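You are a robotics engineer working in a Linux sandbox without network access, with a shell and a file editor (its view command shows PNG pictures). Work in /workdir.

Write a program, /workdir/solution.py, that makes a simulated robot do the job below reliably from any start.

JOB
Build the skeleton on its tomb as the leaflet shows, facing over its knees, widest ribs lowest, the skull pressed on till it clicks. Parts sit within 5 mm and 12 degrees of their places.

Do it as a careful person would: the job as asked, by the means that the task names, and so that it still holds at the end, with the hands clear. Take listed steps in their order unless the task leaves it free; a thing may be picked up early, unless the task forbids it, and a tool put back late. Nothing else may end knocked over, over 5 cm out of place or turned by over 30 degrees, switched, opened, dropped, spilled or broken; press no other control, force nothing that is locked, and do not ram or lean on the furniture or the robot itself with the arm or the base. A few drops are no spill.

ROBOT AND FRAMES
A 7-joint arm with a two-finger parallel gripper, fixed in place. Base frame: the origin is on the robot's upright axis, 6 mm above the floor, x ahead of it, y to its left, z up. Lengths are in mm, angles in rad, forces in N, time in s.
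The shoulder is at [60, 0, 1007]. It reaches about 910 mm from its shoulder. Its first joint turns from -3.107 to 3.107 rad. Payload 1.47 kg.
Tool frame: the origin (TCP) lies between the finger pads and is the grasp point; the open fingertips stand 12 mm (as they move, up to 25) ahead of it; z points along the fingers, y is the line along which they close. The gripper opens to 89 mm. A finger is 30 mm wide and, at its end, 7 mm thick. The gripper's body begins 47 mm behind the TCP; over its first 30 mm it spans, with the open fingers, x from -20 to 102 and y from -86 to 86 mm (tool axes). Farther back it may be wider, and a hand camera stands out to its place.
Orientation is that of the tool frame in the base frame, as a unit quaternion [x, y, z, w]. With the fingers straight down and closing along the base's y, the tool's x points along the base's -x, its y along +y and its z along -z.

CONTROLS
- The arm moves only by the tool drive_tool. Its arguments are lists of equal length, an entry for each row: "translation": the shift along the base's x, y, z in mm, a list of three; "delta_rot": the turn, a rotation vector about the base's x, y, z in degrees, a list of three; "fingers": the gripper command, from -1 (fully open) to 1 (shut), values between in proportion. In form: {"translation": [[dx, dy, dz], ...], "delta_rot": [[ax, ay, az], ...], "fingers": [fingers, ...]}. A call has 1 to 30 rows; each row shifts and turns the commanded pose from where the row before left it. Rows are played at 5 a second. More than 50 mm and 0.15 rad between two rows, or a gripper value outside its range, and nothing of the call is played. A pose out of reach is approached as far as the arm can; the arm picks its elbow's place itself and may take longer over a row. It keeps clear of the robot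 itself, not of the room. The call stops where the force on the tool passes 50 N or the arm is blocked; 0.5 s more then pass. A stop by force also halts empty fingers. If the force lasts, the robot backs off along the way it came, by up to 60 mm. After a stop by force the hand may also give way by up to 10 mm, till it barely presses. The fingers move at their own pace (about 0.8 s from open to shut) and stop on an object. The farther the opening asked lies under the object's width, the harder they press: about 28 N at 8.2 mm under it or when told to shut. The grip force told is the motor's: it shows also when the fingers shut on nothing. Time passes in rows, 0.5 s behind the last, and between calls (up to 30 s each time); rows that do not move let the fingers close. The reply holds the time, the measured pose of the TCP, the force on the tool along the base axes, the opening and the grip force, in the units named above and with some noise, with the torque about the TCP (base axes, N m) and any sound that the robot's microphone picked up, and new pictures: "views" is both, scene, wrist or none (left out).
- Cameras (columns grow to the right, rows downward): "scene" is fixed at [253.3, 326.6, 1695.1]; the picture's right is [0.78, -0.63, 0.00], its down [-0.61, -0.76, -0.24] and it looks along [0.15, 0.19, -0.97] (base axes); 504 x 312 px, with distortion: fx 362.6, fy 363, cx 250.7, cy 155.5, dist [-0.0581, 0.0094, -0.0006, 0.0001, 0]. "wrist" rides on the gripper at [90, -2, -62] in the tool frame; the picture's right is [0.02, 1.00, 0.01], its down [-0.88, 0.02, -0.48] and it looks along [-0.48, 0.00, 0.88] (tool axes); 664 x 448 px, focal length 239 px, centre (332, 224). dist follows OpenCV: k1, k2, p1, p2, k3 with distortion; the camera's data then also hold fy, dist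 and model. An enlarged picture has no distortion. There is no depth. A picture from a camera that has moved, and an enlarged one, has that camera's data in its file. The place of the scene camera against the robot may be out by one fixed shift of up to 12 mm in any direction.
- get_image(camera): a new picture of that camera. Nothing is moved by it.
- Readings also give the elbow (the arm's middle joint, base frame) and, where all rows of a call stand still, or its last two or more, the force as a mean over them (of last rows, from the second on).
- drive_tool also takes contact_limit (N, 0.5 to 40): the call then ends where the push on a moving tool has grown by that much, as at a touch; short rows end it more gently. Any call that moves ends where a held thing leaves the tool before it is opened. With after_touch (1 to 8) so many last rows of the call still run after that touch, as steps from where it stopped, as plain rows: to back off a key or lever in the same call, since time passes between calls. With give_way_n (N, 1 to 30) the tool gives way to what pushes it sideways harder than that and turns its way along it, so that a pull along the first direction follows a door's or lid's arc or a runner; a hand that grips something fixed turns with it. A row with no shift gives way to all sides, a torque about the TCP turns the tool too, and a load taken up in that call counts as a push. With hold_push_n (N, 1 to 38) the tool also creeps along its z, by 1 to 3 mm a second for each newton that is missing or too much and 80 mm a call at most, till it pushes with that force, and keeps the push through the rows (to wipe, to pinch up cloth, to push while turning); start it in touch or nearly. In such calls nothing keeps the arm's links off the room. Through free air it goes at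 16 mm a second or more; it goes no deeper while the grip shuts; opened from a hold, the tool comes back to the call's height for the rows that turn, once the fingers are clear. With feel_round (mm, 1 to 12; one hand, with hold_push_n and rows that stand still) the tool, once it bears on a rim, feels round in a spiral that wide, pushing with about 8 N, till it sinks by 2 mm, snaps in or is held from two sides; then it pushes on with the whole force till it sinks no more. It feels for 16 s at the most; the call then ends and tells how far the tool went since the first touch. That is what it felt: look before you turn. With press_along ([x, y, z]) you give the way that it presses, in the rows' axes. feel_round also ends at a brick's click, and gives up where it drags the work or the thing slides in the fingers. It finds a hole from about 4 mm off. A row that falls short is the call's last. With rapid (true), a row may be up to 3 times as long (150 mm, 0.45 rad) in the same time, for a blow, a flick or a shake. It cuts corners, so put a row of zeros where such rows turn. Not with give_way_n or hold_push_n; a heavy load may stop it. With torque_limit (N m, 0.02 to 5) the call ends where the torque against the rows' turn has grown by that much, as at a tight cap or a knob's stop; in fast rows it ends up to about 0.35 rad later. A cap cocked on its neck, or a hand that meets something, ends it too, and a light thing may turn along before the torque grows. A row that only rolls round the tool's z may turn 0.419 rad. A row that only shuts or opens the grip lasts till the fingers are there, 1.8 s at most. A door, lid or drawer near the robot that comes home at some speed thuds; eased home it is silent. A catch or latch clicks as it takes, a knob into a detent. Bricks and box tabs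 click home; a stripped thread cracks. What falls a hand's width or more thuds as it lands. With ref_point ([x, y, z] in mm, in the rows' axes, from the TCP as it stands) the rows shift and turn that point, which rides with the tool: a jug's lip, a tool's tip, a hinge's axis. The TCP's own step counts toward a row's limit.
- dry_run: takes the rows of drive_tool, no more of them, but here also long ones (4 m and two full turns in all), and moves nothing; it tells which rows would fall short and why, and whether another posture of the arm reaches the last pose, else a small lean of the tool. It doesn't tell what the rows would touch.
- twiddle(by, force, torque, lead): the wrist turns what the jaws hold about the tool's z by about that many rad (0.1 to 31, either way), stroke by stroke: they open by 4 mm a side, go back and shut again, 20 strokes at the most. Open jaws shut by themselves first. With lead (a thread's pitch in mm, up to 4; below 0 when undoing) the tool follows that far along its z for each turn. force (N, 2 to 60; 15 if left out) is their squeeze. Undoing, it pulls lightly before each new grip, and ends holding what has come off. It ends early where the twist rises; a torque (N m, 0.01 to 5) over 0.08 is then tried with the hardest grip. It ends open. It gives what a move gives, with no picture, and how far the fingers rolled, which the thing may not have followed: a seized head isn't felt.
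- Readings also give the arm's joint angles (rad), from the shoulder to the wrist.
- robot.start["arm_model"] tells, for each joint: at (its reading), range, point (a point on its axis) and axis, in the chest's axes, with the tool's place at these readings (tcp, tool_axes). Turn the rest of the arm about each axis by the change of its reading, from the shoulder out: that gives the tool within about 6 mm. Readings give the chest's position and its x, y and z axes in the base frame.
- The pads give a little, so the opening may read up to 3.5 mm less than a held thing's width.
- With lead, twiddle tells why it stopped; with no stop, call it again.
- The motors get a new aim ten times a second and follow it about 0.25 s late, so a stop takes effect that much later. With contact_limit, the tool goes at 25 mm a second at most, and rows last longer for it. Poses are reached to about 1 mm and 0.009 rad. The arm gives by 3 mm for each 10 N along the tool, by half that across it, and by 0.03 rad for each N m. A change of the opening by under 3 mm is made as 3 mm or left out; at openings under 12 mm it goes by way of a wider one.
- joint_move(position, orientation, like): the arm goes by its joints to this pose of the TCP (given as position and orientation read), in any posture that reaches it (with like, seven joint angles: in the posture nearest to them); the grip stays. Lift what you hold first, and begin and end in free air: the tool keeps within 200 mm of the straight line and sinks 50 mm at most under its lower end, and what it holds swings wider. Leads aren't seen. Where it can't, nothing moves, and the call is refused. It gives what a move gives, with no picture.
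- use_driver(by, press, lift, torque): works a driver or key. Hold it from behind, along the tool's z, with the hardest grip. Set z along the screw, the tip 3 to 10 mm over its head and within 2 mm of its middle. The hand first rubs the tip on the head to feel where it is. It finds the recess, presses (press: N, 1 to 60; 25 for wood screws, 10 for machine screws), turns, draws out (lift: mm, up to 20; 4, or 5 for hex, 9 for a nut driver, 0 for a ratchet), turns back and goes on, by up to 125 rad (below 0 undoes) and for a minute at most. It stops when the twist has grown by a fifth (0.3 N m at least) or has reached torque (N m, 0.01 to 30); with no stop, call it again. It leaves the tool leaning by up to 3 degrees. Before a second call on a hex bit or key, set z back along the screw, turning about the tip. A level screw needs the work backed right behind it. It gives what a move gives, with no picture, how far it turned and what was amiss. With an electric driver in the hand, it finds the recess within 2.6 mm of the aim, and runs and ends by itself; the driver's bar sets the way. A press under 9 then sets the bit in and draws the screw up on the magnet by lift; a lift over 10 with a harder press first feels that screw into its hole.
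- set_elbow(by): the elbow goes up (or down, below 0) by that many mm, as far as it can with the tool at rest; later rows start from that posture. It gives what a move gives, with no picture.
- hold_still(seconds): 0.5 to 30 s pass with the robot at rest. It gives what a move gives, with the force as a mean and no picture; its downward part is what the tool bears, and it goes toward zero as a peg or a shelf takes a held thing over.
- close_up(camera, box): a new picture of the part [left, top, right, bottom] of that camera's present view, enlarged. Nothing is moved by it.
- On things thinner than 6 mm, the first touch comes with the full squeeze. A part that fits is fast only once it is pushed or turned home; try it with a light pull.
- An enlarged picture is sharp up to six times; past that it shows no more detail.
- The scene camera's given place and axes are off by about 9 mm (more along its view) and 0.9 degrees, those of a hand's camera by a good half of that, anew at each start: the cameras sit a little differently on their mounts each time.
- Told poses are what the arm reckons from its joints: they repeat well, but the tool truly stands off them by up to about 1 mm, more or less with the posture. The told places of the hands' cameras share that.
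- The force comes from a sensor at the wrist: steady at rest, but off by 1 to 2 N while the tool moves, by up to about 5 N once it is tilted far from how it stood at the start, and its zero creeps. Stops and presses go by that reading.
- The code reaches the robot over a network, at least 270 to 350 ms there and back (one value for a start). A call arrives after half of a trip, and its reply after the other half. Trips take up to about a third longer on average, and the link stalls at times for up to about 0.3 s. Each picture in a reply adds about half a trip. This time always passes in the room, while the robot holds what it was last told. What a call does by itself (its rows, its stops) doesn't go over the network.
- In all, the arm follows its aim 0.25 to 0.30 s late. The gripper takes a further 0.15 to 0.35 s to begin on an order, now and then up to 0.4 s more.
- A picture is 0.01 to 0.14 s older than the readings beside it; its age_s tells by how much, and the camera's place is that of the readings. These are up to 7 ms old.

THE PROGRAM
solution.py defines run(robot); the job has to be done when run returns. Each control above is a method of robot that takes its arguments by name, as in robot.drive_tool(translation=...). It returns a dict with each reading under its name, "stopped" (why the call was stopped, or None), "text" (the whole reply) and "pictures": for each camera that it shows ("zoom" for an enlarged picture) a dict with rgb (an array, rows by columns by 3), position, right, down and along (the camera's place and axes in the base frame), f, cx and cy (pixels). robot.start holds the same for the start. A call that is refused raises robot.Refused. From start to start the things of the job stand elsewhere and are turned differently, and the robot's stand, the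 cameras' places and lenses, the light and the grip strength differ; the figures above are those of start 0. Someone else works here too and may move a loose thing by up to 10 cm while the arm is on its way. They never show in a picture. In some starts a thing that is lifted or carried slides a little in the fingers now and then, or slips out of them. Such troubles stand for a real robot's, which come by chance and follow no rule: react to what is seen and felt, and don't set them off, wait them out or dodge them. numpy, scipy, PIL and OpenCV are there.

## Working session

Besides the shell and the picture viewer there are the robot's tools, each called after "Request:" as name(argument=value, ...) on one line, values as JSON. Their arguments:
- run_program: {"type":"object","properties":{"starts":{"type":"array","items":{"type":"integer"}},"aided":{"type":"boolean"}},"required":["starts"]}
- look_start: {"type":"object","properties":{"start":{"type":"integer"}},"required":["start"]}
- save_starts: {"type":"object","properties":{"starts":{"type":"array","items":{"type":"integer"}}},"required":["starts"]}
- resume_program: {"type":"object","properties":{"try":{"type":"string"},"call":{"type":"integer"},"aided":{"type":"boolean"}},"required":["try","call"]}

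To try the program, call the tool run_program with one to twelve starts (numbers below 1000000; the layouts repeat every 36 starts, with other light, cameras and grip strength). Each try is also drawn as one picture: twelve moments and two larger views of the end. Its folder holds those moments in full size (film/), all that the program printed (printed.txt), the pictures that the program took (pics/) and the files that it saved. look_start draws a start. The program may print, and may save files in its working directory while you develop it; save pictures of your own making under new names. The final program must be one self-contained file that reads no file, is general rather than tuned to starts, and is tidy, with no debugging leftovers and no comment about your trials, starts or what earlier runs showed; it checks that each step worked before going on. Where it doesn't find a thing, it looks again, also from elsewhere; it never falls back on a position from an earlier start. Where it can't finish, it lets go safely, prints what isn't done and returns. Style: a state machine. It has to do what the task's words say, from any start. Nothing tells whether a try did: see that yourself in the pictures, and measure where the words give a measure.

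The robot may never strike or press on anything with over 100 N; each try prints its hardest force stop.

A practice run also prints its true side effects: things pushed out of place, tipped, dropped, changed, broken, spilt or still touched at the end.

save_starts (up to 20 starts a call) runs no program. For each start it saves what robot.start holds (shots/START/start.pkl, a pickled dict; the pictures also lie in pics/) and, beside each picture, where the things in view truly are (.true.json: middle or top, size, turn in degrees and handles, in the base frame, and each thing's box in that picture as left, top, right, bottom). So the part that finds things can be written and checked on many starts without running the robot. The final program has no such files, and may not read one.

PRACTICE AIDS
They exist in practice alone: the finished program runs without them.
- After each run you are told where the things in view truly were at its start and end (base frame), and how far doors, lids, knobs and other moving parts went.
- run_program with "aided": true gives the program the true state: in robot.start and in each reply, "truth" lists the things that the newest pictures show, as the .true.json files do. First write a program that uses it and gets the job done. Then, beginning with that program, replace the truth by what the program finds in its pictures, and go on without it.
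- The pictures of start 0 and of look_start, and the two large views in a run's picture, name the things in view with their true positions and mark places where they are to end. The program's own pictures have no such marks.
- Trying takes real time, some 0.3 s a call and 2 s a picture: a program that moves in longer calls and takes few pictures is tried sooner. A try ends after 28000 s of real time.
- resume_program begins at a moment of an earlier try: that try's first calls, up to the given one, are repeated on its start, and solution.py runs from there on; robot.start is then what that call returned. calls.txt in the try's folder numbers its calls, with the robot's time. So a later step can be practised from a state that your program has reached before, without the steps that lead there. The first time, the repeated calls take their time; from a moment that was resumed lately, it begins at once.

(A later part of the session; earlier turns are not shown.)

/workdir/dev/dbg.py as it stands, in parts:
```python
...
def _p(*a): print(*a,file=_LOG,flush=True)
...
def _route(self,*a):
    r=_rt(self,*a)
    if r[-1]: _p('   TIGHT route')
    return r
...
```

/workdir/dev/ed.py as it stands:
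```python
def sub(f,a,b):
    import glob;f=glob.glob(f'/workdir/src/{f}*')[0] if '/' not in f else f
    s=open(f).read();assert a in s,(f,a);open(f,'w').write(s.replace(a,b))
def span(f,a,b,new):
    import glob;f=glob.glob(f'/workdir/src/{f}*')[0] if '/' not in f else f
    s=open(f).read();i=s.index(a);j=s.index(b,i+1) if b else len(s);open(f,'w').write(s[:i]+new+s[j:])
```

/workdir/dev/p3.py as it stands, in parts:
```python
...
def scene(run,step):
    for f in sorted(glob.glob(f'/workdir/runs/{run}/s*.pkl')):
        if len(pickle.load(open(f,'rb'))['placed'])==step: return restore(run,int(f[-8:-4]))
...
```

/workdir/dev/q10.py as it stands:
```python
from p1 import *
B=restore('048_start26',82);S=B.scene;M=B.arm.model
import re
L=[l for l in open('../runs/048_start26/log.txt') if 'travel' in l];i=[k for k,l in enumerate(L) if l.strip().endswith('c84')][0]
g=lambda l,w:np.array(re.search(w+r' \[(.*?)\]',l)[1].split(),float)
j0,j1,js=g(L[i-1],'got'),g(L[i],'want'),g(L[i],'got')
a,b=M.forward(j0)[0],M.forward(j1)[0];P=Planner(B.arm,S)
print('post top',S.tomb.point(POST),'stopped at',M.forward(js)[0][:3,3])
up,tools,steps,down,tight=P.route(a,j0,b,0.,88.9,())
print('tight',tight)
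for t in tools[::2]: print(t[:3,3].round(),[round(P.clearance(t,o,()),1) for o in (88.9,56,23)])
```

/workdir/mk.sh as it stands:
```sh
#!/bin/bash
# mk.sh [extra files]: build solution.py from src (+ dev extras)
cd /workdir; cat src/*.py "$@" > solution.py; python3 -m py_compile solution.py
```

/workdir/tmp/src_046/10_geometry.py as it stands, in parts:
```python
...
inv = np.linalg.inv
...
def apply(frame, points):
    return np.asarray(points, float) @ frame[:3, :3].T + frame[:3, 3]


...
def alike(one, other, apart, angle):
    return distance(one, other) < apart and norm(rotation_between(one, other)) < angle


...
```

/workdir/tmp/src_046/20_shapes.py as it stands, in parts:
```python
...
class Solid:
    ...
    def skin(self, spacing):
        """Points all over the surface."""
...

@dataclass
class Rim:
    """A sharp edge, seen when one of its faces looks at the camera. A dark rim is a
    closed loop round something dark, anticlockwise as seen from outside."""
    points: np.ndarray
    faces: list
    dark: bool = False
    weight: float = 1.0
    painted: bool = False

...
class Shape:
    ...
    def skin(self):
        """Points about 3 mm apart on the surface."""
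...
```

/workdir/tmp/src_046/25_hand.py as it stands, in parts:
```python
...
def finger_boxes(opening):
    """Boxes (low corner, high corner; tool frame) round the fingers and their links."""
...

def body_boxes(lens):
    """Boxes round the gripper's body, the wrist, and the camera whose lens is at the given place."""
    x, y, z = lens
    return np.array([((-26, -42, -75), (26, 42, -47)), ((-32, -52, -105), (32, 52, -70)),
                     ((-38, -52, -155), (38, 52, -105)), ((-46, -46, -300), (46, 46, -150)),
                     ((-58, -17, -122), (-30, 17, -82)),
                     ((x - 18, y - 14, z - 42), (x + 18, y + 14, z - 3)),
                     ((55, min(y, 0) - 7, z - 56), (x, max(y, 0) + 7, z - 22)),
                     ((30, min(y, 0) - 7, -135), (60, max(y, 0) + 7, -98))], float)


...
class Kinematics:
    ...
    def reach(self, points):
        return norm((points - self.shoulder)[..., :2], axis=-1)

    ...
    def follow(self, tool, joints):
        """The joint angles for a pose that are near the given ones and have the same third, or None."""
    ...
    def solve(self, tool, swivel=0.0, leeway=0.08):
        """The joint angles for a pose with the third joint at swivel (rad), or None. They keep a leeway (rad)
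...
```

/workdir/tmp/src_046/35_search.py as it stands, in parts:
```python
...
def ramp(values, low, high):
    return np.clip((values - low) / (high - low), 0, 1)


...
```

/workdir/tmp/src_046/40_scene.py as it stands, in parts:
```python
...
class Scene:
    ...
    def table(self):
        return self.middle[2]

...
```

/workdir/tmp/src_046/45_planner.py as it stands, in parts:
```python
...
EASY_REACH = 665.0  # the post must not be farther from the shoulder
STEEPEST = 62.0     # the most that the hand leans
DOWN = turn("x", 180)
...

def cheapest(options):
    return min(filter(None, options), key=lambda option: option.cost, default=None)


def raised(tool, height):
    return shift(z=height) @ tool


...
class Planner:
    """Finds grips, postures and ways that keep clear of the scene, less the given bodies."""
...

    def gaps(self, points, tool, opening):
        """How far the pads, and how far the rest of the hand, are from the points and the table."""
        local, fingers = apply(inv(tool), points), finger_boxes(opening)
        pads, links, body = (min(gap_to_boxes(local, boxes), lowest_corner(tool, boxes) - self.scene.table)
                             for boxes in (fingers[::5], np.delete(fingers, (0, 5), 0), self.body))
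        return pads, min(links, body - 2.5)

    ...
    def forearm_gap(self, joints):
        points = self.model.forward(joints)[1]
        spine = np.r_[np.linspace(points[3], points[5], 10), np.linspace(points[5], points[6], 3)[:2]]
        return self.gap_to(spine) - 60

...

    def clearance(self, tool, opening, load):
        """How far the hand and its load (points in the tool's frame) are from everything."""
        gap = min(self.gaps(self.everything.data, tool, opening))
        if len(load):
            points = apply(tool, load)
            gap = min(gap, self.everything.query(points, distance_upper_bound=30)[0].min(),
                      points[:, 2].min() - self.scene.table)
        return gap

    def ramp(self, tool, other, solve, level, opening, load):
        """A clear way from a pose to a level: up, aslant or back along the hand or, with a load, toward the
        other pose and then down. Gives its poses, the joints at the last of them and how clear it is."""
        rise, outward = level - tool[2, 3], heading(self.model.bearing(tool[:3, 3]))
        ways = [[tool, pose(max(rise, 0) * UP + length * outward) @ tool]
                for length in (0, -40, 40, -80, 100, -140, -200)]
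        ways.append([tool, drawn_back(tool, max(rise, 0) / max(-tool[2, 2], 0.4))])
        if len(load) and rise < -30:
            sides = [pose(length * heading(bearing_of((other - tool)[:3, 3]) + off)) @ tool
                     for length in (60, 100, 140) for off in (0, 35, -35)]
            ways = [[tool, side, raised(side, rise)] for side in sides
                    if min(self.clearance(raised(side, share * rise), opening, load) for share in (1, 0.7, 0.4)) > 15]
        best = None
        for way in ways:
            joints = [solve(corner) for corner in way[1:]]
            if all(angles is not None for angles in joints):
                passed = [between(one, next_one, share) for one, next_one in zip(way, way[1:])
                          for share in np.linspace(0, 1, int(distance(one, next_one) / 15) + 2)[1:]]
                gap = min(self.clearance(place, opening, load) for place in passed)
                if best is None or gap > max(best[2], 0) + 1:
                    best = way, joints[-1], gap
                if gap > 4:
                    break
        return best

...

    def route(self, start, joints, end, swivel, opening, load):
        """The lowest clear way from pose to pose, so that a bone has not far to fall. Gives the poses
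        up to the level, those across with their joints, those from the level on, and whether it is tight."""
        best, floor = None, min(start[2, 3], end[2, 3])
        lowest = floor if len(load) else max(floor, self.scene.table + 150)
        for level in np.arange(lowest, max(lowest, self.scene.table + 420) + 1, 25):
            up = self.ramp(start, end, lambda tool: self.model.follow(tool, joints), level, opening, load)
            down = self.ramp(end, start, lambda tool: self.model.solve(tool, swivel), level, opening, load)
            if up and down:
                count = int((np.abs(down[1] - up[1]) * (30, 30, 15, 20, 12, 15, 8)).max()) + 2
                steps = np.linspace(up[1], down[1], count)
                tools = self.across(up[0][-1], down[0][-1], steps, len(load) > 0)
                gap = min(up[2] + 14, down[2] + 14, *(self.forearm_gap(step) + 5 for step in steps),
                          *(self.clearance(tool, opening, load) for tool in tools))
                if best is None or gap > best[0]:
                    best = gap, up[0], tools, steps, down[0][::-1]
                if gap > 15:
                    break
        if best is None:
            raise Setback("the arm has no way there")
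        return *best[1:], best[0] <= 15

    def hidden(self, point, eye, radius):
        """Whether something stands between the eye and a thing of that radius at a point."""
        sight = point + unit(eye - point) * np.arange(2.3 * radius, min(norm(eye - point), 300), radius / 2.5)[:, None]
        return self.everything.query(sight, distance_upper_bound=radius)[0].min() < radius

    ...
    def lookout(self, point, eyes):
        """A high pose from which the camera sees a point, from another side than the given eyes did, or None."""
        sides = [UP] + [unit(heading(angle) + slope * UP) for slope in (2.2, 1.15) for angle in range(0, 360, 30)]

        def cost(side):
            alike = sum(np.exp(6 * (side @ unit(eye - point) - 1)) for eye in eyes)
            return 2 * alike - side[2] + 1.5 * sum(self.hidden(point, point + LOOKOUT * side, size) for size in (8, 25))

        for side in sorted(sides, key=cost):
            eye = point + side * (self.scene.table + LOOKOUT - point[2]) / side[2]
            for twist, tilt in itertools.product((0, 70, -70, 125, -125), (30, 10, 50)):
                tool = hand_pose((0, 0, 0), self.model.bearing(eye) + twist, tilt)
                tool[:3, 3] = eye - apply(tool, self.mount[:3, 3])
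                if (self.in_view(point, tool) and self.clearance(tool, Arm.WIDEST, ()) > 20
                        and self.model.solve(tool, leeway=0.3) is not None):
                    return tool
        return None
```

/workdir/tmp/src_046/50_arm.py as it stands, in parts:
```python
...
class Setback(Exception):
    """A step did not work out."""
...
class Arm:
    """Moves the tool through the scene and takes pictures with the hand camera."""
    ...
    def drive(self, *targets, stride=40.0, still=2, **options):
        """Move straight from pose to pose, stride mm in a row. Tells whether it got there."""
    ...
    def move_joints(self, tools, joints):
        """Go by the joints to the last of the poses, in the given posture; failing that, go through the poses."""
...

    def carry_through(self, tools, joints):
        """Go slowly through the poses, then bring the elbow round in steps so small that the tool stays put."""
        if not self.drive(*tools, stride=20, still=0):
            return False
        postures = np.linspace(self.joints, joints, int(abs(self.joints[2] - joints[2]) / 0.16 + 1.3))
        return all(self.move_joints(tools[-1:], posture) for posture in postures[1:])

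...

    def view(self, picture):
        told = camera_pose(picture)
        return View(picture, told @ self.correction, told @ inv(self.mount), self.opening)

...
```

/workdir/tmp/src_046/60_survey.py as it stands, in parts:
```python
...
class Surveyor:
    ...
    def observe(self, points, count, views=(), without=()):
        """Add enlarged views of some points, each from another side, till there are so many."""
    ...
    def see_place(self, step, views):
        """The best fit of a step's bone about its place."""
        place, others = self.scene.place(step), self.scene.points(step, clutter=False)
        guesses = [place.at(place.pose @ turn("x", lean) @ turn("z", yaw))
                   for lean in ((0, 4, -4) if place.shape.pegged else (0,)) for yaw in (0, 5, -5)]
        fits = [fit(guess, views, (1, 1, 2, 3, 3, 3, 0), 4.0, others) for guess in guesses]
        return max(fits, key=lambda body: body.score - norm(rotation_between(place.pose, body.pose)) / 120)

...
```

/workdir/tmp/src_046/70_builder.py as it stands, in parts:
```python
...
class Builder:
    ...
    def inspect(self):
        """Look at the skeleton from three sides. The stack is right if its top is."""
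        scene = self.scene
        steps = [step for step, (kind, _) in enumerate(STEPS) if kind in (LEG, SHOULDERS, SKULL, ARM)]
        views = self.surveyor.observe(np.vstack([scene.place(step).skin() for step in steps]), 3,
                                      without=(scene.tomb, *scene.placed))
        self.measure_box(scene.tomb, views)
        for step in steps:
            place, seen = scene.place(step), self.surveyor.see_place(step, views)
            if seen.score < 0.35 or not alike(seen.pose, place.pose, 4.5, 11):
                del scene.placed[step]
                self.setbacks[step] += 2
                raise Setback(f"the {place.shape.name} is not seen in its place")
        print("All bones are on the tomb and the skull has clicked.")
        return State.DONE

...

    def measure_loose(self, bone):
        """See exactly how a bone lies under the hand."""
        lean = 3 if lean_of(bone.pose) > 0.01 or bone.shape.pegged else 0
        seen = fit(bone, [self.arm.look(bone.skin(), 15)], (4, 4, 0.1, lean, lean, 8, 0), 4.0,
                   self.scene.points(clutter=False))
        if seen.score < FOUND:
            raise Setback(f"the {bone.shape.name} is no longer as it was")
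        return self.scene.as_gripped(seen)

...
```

```bash
cd /workdir/dev && python3 - <<'E'
from ed import *
sub('25','''def body_boxes(lens):''','''def swept_boxes(openings):
    """Boxes round the room that the fingers take on their way between the openings."""
    boxes = np.array([finger_boxes(opening) for opening in openings])
    return np.stack([boxes[:, :, 0].min(0), boxes[:, :, 1].max(0)], 1)


def body_boxes(lens):''')
sub('45','''    def gaps(self, points, tool, opening):
        """How far the pads, and how far the rest of the hand, are from the points and the table."""
        local, fingers = apply(inv(tool), points), finger_boxes(opening)
''','''    def gaps(self, points, tool, *openings):
        """How far the pads, and how far the rest of the hand, are from the points and the table."""
        local, fingers = apply(inv(tool), points), swept_boxes(openings)
''')
sub('45','''    def clearance(self, tool, opening, load):
        """How far the hand and its load (points in the tool's frame) are from everything."""
        gap = min(self.gaps(self.everything.data, tool, opening))
''','''    def clearance(self, tool, openings, load):
        """How far the hand, between the openings, and its load (points in the tool's frame) are from everything."""
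        gap = min(self.gaps(self.everything.data, tool, *openings))
''')
sub('45','def ramp(self, tool, other, solve, level, opening, load):','def ramp(self, tool, other, solve, level, openings, load):')
sub('45','''                    if min(self.clearance(raised(side, share * rise), opening, load) for share in (1, 0.7, 0.4)) > 15]''','''                    if min(self.clearance(raised(side, share * rise), openings, load) for share in (1, 0.7, 0.4)) > 15]''')
sub('45','''        other pose and then down. Gives its poses, the joints at the last of them and how clear it is."""''','''        other pose and then down. None if the level is out of reach."""''')
sub('45','''                gap = min(self.clearance(place, opening, load) for place in passed)
                if best is None or gap > max(best[2], 0) + 1:
                    best = way, joints[-1], gap
                if gap > 4:
                    break
''','''                gap = min(self.clearance(place, openings, load) for place in passed)
                if best is None or gap > max(best.gap, 0) + 1:
                    best = Stretch(way, joints, gap)
                if gap > NARROW:
                    break
''')
span('45','    def route(self','    def hidden(','''    def route(self, start, joints, end, swivel, openings, load):
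        """The lowest clear way from pose to pose, so that a bone has not far to fall, while the fingers go from
        the first opening to the second. Gives the stretches from the start to a level, across, and from the end."""
        best, floor = None, min(start[2, 3], end[2, 3])
        lowest, wanted = (floor, 15) if len(load) else (max(floor, self.scene.table + 150), 22)
        for level in np.arange(lowest, max(lowest, self.scene.table + 420) + 1, 25):
            up = self.ramp(start, end, lambda tool: self.model.follow(tool, joints), level, openings, load)
            down = self.ramp(end, start, lambda tool: self.model.solve(tool, swivel), level, openings[1:], load)
            if up and down:
                count = int((np.abs(down.joints[-1] - up.joints[-1]) * (30, 30, 15, 20, 12, 15, 8)).max()) + 2
                steps = np.linspace(up.joints[-1], down.joints[-1], count)
                tools = self.across(up.tools[-1], down.tools[-1], steps, len(load) > 0)
                gap = min(*(self.forearm_gap(step) + wanted - 10 for step in steps),
                          *(self.clearance(tool, (0, *openings), load) for tool in tools))
                spare = min(up.gap - 1, down.gap - 1, gap - wanted)
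                if best is None or spare > best[0]:
                    best = spare, up, Stretch(tools, steps, gap), down
                if spare > 0:
                    break
        if best is None:
            raise Setback("the arm has no way there")
        return best[1:]

''')
sub('45','self.clearance(tool, Arm.WIDEST, ()) > 20','self.clearance(tool, (0, Arm.WIDEST), ()) > 20')
sub('45','''STEEPEST = 62.0 ''','''NARROW = 6.0        # the hand feels its way where it has no more room than this
STEEPEST = 62.0 ''')
sub('45','''def cheapest(options):''','''@dataclass
class Stretch:
    """A part of a way: the tool's poses, the joints along it, and how near it comes to anything."""
    tools: list
    joints: list
    gap: float


def cheapest(options):''')
span('50','    def carry_through(','    def view(','''    def pace(self, gap):
        """How to drive past things that are so far away."""
        return {"stride": 20 if self.held else 35} if gap > NARROW else {"stride": 5, "contact_limit": 8}

    def carry_through(self, tools, joints, gap):
        """Go slowly through the poses, then bring the elbow round in steps so small that the tool stays put."""
        if not self.drive(*tools, still=0, **self.pace(gap / 2)):
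            return False
        postures = np.linspace(self.joints, joints, int(abs(self.joints[2] - joints[2]) / 0.16 + 1.3))
        return all(self.move_joints(tools[-1:], posture) for posture in postures[1:])

    def cross(self, stretch):
        """Go along a stretch part by part: by the joints, if the hand is empty and has room."""
        gently = self.held or stretch.gap <= 2 * NARROW
        count = int(np.ptp(stretch.joints[:, :6], axis=0).max() / (0.4 if gently else 1.2)) + 1
        for part in np.array_split(np.arange(1, len(stretch.tools)), count):
            way = stretch.tools[part[0]:part[-1] + 1], stretch.joints[part[-1]]
            if not (self.carry_through(*way, stretch.gap) if gently else self.move_joints(*way)):
                return False
        return True

    def travel(self, target, swivel=0.0):
        """Go to a pose by a clear way, or feel along a narrow one, and arrive with the given swivel of the elbow."""
        load = self.held.skin()[::3] if self.held else ()
        openings = self.opening, self.opening if self.held else (1 - self.fingers) * self.WIDEST / 2
        up, across, down = Planner(self, self.scene).route(self.aim, self.joints, target, swivel, openings, load)
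        if not (self.drive(*up.tools[1:], still=0, **self.pace(up.gap)) and self.cross(across)
                and self.drive(*down.tools[-2::-1], still=3, **self.pace(down.gap))):
            lost = len(load) and not self.held
            raise Setback("the bone has slipped out" if lost else "the hand was stopped on its way")
        self.aim = self.tool

''')
sub('70','''        for step in steps:
            place, seen = scene.place(step), self.surveyor.see_place(step, views)
            if seen.score < 0.35 or not alike(seen.pose, place.pose, 4.5, 11):
                del scene.placed[step]
''','''        for step in steps:
            place = scene.place(step)
            if not (self.in_place(step, views)
                    or self.in_place(step, self.surveyor.observe(place.skin(), 3, without=(step,)))):
                del scene.placed[step]
''')
sub('70','''"""Look at the skeleton from three sides. The stack is right if its top is."""''','''"""Look at the skeleton from three sides, and again at a bone in doubt. The stack is right if its top is."""''')
sub('70','''    def measure_loose(self, bone):''','''    def in_place(self, step, views):
        seen = self.surveyor.see_place(step, views)
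        return seen.score > 0.35 and alike(seen.pose, self.scene.place(step).pose, 4.5, 11)

    def measure_loose(self, bone):''')
sub('/workdir/dev/dbg.py',"    if r[-1]: _p('   TIGHT route')","    if min(r[0].gap,r[2].gap)<=NARROW or r[1].gap<=15: _p('   TIGHT route',[round(x.gap,1) for x in r],len(a[-1])>0)")
E
cd ..; awk 'length>120' src/*.py; grep -n 'clearance(\|\.route(\|\.ramp(' src/*.py | cut -c1-150; cat src/40_scene.py
```

```text
src/45_planner.py:344:    def clearance(self, tool, openings, load):
src/45_planner.py:364:                    if min(self.clearance(raised(side, share * rise), openings, load) for share in (1, 0.7, 0.4)) > 15]
src/45_planner.py:371:                gap = min(self.clearance(place, openings, load) for place in passed)
src/45_planner.py:390:            up = self.ramp(start, end, lambda tool: self.model.follow(tool, joints), level, openings, load)
src/45_planner.py:391:            down = self.ramp(end, start, lambda tool: self.model.solve(tool, swivel), level, openings[1:], load)
src/45_planner.py:397:                          *(self.clearance(tool, (0, *openings), load) for tool in tools))
src/45_planner.py:429:                if (self.in_view(point, tool) and self.clearance(tool, (0, Arm.WIDEST), ()) > 20
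src/50_arm.py:141:        up, across, down = Planner(self, self.scene).route(self.aim, self.joints, target, swivel, openings, load)
# ---------------------------------------------------------------- what is on the table

LEAFLET_HEIGHT = 290.0


class Scene:
    """All that is known about the table and the things on it."""

    def __init__(self, middle):
        self.middle = middle
        self.tomb = self.holder = None
        self.loose = []                  # bones on the table or in the holder
        self.placed = {}                 # step number -> the bone's pose in the tomb's frame
        self.clutter = np.zeros((0, 3))  # points on things that are no part of the job
        self.chart = self.inland = self.bare = None

    @property
    def table(self):
        return self.middle[2]

    @property
    def scale(self):
        return self.tomb.scale

    @property
    def step(self):
        """The first step that is not done."""
        return next(step for step in itertools.count() if step not in self.placed)

    def open_steps(self, kind):
        """The steps for which a kind of bone can be used next."""
        steps = [step for step in range(len(STEPS)) if STEPS[step][0] is kind and step not in self.placed]
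        return steps if kind.pegged else steps[:1]

    def place(self, step):
        """The bone of a step where it belongs."""
        kind, place = STEPS[step]
        return Body(kind, self.tomb.pose @ pose(place[:3, 3] * self.scale, place[:3, :3]), self.scale)

    def built(self, step):
        """The bone of a finished step where it was last seen."""
        return self.place(step).at(self.tomb.pose @ self.placed[step])

    def note_placed(self, step, bone):
        self.placed[step] = inv(self.tomb.pose) @ bone.pose

    def missing(self):
        """The kinds of the bones that are still needed and not found."""
        needed = Counter(kind for step, (kind, _) in enumerate(STEPS) if step not in self.placed)
        return list(needed - Counter(bone.shape for bone in self.loose))

    def points(self, *without, clutter=True):
        """Points on everything, except on the given bodies or the bones of the given steps."""
        bodies = [body for body in [self.tomb, self.holder] + self.loose if body and body not in without]
        bodies += [self.built(step) for step in self.placed if step not in without]
        return np.vstack([body.skin() for body in bodies] + [self.clutter if clutter else self.clutter[:0]])

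    def leg_room(self):
        """Points on the legs that are still to come."""
        return np.vstack([self.place(step).skin() for step in self.open_steps(LEG)] + [np.zeros((0, 3))])

    def fixtures(self):
        """Points on the things that are not to be moved out of the way."""
        return self.points(self.tomb, *self.placed, *(bone for bone in self.loose if not self.in_holder(bone)))

    def in_holder(self, bone):
        return bone.shape.pegged and lean_of(bone.pose) < 15 and bone.position[2] > self.table + 0.9 * TOP * self.scale

    def as_gripped(self, bone):
        """A bone as it is to be gripped: a limb in the holder halfway between the sides to which it can lean."""
        if not self.in_holder(bone):
            return bone
        across = bone.pose[:3, "xy".index(bone.shape.tumbles_about)]
        level = np.degrees(np.cross(across, unit(across * (1, 1, 0))))
        return bone.at(turn_about(bone.point((0, 0, -PEG_LENGTH / 2)), level) @ bone.pose)

    def chart_table(self, views):
        """Note where the table is bare and how far each cell is from its edge."""
        self.chart = Chart(self.middle, 520, 4.0)
        layers = [self.chart.lay(view, view.bare) for view in views]
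        self.bare = np.nansum(layers, 0) > 0.9
        patches, _ = ndimage.label(ndimage.binary_closing(known_mean(layers) > 0.45))
        top = self.chart.grid[patches == np.bincount(patches[patches > 0]).argmax()]
        self.inland = ndimage.distance_transform_edt(self.chart.hull(top)) * self.chart.grain

    def chart_clutter(self, views):
        """Find the other things: where the table is not bare, as high as no view sees past them.
        The broad ones are leaflets, which lean away from the robot."""
        chart = self.chart
        top = chart.grid[self.inland > 0]
        far = norm(top[:, :2], axis=1)
        back = unit(top[far < far.min() + 30].mean(0) * (1, 1, 0))
        unknown = ~self.bare & chart.hull(np.r_[top, top + 300 * back])
        unknown &= chart.distances(self.points(clutter=False)) > 9
        patches, _ = ndimage.label(ndimage.binary_opening(unknown, iterations=2))
        heights = np.arange(0, LEAFLET_HEIGHT, 8.0)
        solid = np.zeros(patches.shape + heights.shape, bool)
        for label in np.unique(patches[(self.inland > 12) & (patches > 0)]):
            patch = patches == label
            feet = chart.grid[patch]
            leaflet = ndimage.distance_transform_edt(patch).max() * chart.grain > 85
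            stands = np.ones(len(feet), bool)
            for level, height in enumerate(heights if leaflet else heights[heights < 130]):
                if leaflet:
                    stands &= pick(patch, chart.cells(feet - 0.5 * height * back))
                for view in views:
                    pixels = view.project(feet + 0.7 * height * UP)[0]
                    stands &= (pick(view.bare, pixels) == 0) | ((pixels < 0) | (pixels > view.size)).any(1)
                solid[patch, level] = stands
        solid = solid[::2, ::2]
        row, column, level = np.nonzero(solid & ~ndimage.binary_erosion(solid, border_value=1))
        points = chart.grid[2 * row, 2 * column] + heights[level, None] * UP
        self.clutter = points[norm(points[:, :2], axis=1) < 1000]

    def edge_distance(self, points):
        return pick(self.inland, self.chart.cells(points))

    def promising_spots(self, views, level):
        """A chart of how likely a bone that is not yet known lies on a level: the table or the tops of the boxes."""
        chart = Chart((*self.middle[:2], level), 520, 4.0)
        bone = known_mean([chart.lay_ivory(view, self.points(clutter=False), 10.0) for view in views])
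        bone *= chart.distances(self.points(self.tomb, self.holder, *self.placed, clutter=False)) > 6
        bone *= self.inland > 4
        promise = cv2.GaussianBlur(bone, (0, 0), 2.0) - cv2.GaussianBlur(bone, (0, 0), 9.0)
        promise[chart.distances(self.clutter[self.clutter[:, 2] > self.table + 70]) < 50] *= 0.35
        if level > self.table:
            promise[chart.distances(np.r_[self.tomb.skin(), self.holder.skin()]) > 15] = 0
        return chart, promise
```

```bash
cd /workdir/dev && python3 - <<'E'
from ed import *
span('/workdir/dev/q10.py','up,tools,steps',None,'''t0=time.time();r=P.route(a,j0,b,0.,(88.9,23),());print(time.time()-t0,[x.gap for x in r])
for t in r[1].tools[::4]+r[2].tools[::-1]: print(t[:3,3].round(),[round(P.clearance(t,(o,),()),1) for o in (88.9,56,23)])
''')
E
python3 q10.py; cat ../tmp/a.txt | tail -16; cd ..; ./mk.sh dev/dbg.py
```

```text
post top [365.78 295.39 933.61] stopped at [385.39 303.01 949.73]
0.1475389003753662 [22.5, 22.5, 22.5]
[ 338.  100. 1041.] [22.5, 22.5, 22.5]
[ 350.  121. 1037.] [22.5, 22.5, 22.5]
[ 361.  148. 1032.] [22.5, 22.5, 22.5]
[ 371.  180. 1026.] [22.5, 22.5, 22.5]
[ 377.  217. 1018.] [22.5, 22.5, 22.5]
[ 378.  259. 1009.] [22.5, 22.5, 22.5]
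[373. 305. 999.] [22.5, 22.5, 22.5]
[360. 355. 987.] [22.5, 22.5, 22.5]
[338. 407. 974.] [22.5, 22.5, 22.5]
[338. 407. 974.] [22.5, 22.5, 22.5]
[338. 407. 899.] [22.5, 22.5, 22.5]
8 r541 TOMB(28,0,s0.96) 5/6/4 5/6 35/10/4s 5/6D 0/7D 5/6 0/7 0/7 0/6 0/14s 0/11 0/14s 48s
9 r452 5/5 5/5 40/9 5/6D 0/7D 5/6 0/7 5/6 0/6 0/14 0/14 5/14 67s
10 r537 TOMB(46,27,s1.08) 5/7 5/7 40/9/5 5/7D 10/6D 15/5 0/8 20/5 0/7 5/14 0/8s 0/14 227s
11 r554 5/7 5/6 40/8 0/8D 5/7D 30/6 5/7 5/7 10/4s 10/11s 5/11 0/14 52s
12 r559 5/5 5/5 35/7 5/6D 0/7D 5/6 0/7 0/7 0/6 5/14 0/14 0/14 84s
13 r540 ASIDE:shou 5/5 5/5 35/9/4s 5/6D 0/7D 5/6 0/7 0/7 0/6 0/14 0/11s 0/14 173s
14 r522 5/7 0/5 35/8 5/7D 5/7D 15/6 5/7 5/7 5/6 0/14 0/8s 0/14 102s
15 r564 5/6 5/5 40/9 5/6D 5/6D 5/6 0/7 0/7 0/6 0/14 0/11 0/14 49s
16 r627 5/7 5/6 40/8 0/8D 5/7D 10/6 5/7 5/6 0/7 0/14 5/11 0/14 46s
17 r501 ASIDE:narr 5/7/4s 5/7s 40/9 5/7D 5/7D 30/6 5/7 5/7 0/7 0/14 5/11 0/14 63s
18 r507 ASIDE:wide 0/5 5/6 10/8/15D 5/7D 10/6D 10/3 5/7 5/7 0/7 5/5 5/11 0/14 62s
19 r467 5/6 5/6 30/6s 0/8D 0/8D 15/5 15/5 5/6 5/5 0/14 0/11 5/14s 65s
20 r592 5/5 5/5 35/7s 5/6D 0/7D 5/6 5/6 0/7 0/6 0/14 0/14/10 56/5/13 90s
21 r526 TOMB(36,0,s1.02) 5/6/5 5/6 30/8 0/8D 0/5/4D 15/5 5/7 5/7 0/7 0/14s 0/8s 0/14 102s
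22 r568 5/6 0/4 35/9 0/8D 5/7D 15/5 5/7 5/7 0/7 15/11s 0/11 0/14 53s
23 r472 5/5 5/5 35/7 5/6D 0/7D 5/6 0/7 0/7 0/6 15/14s 5/11 0/14 28s
```

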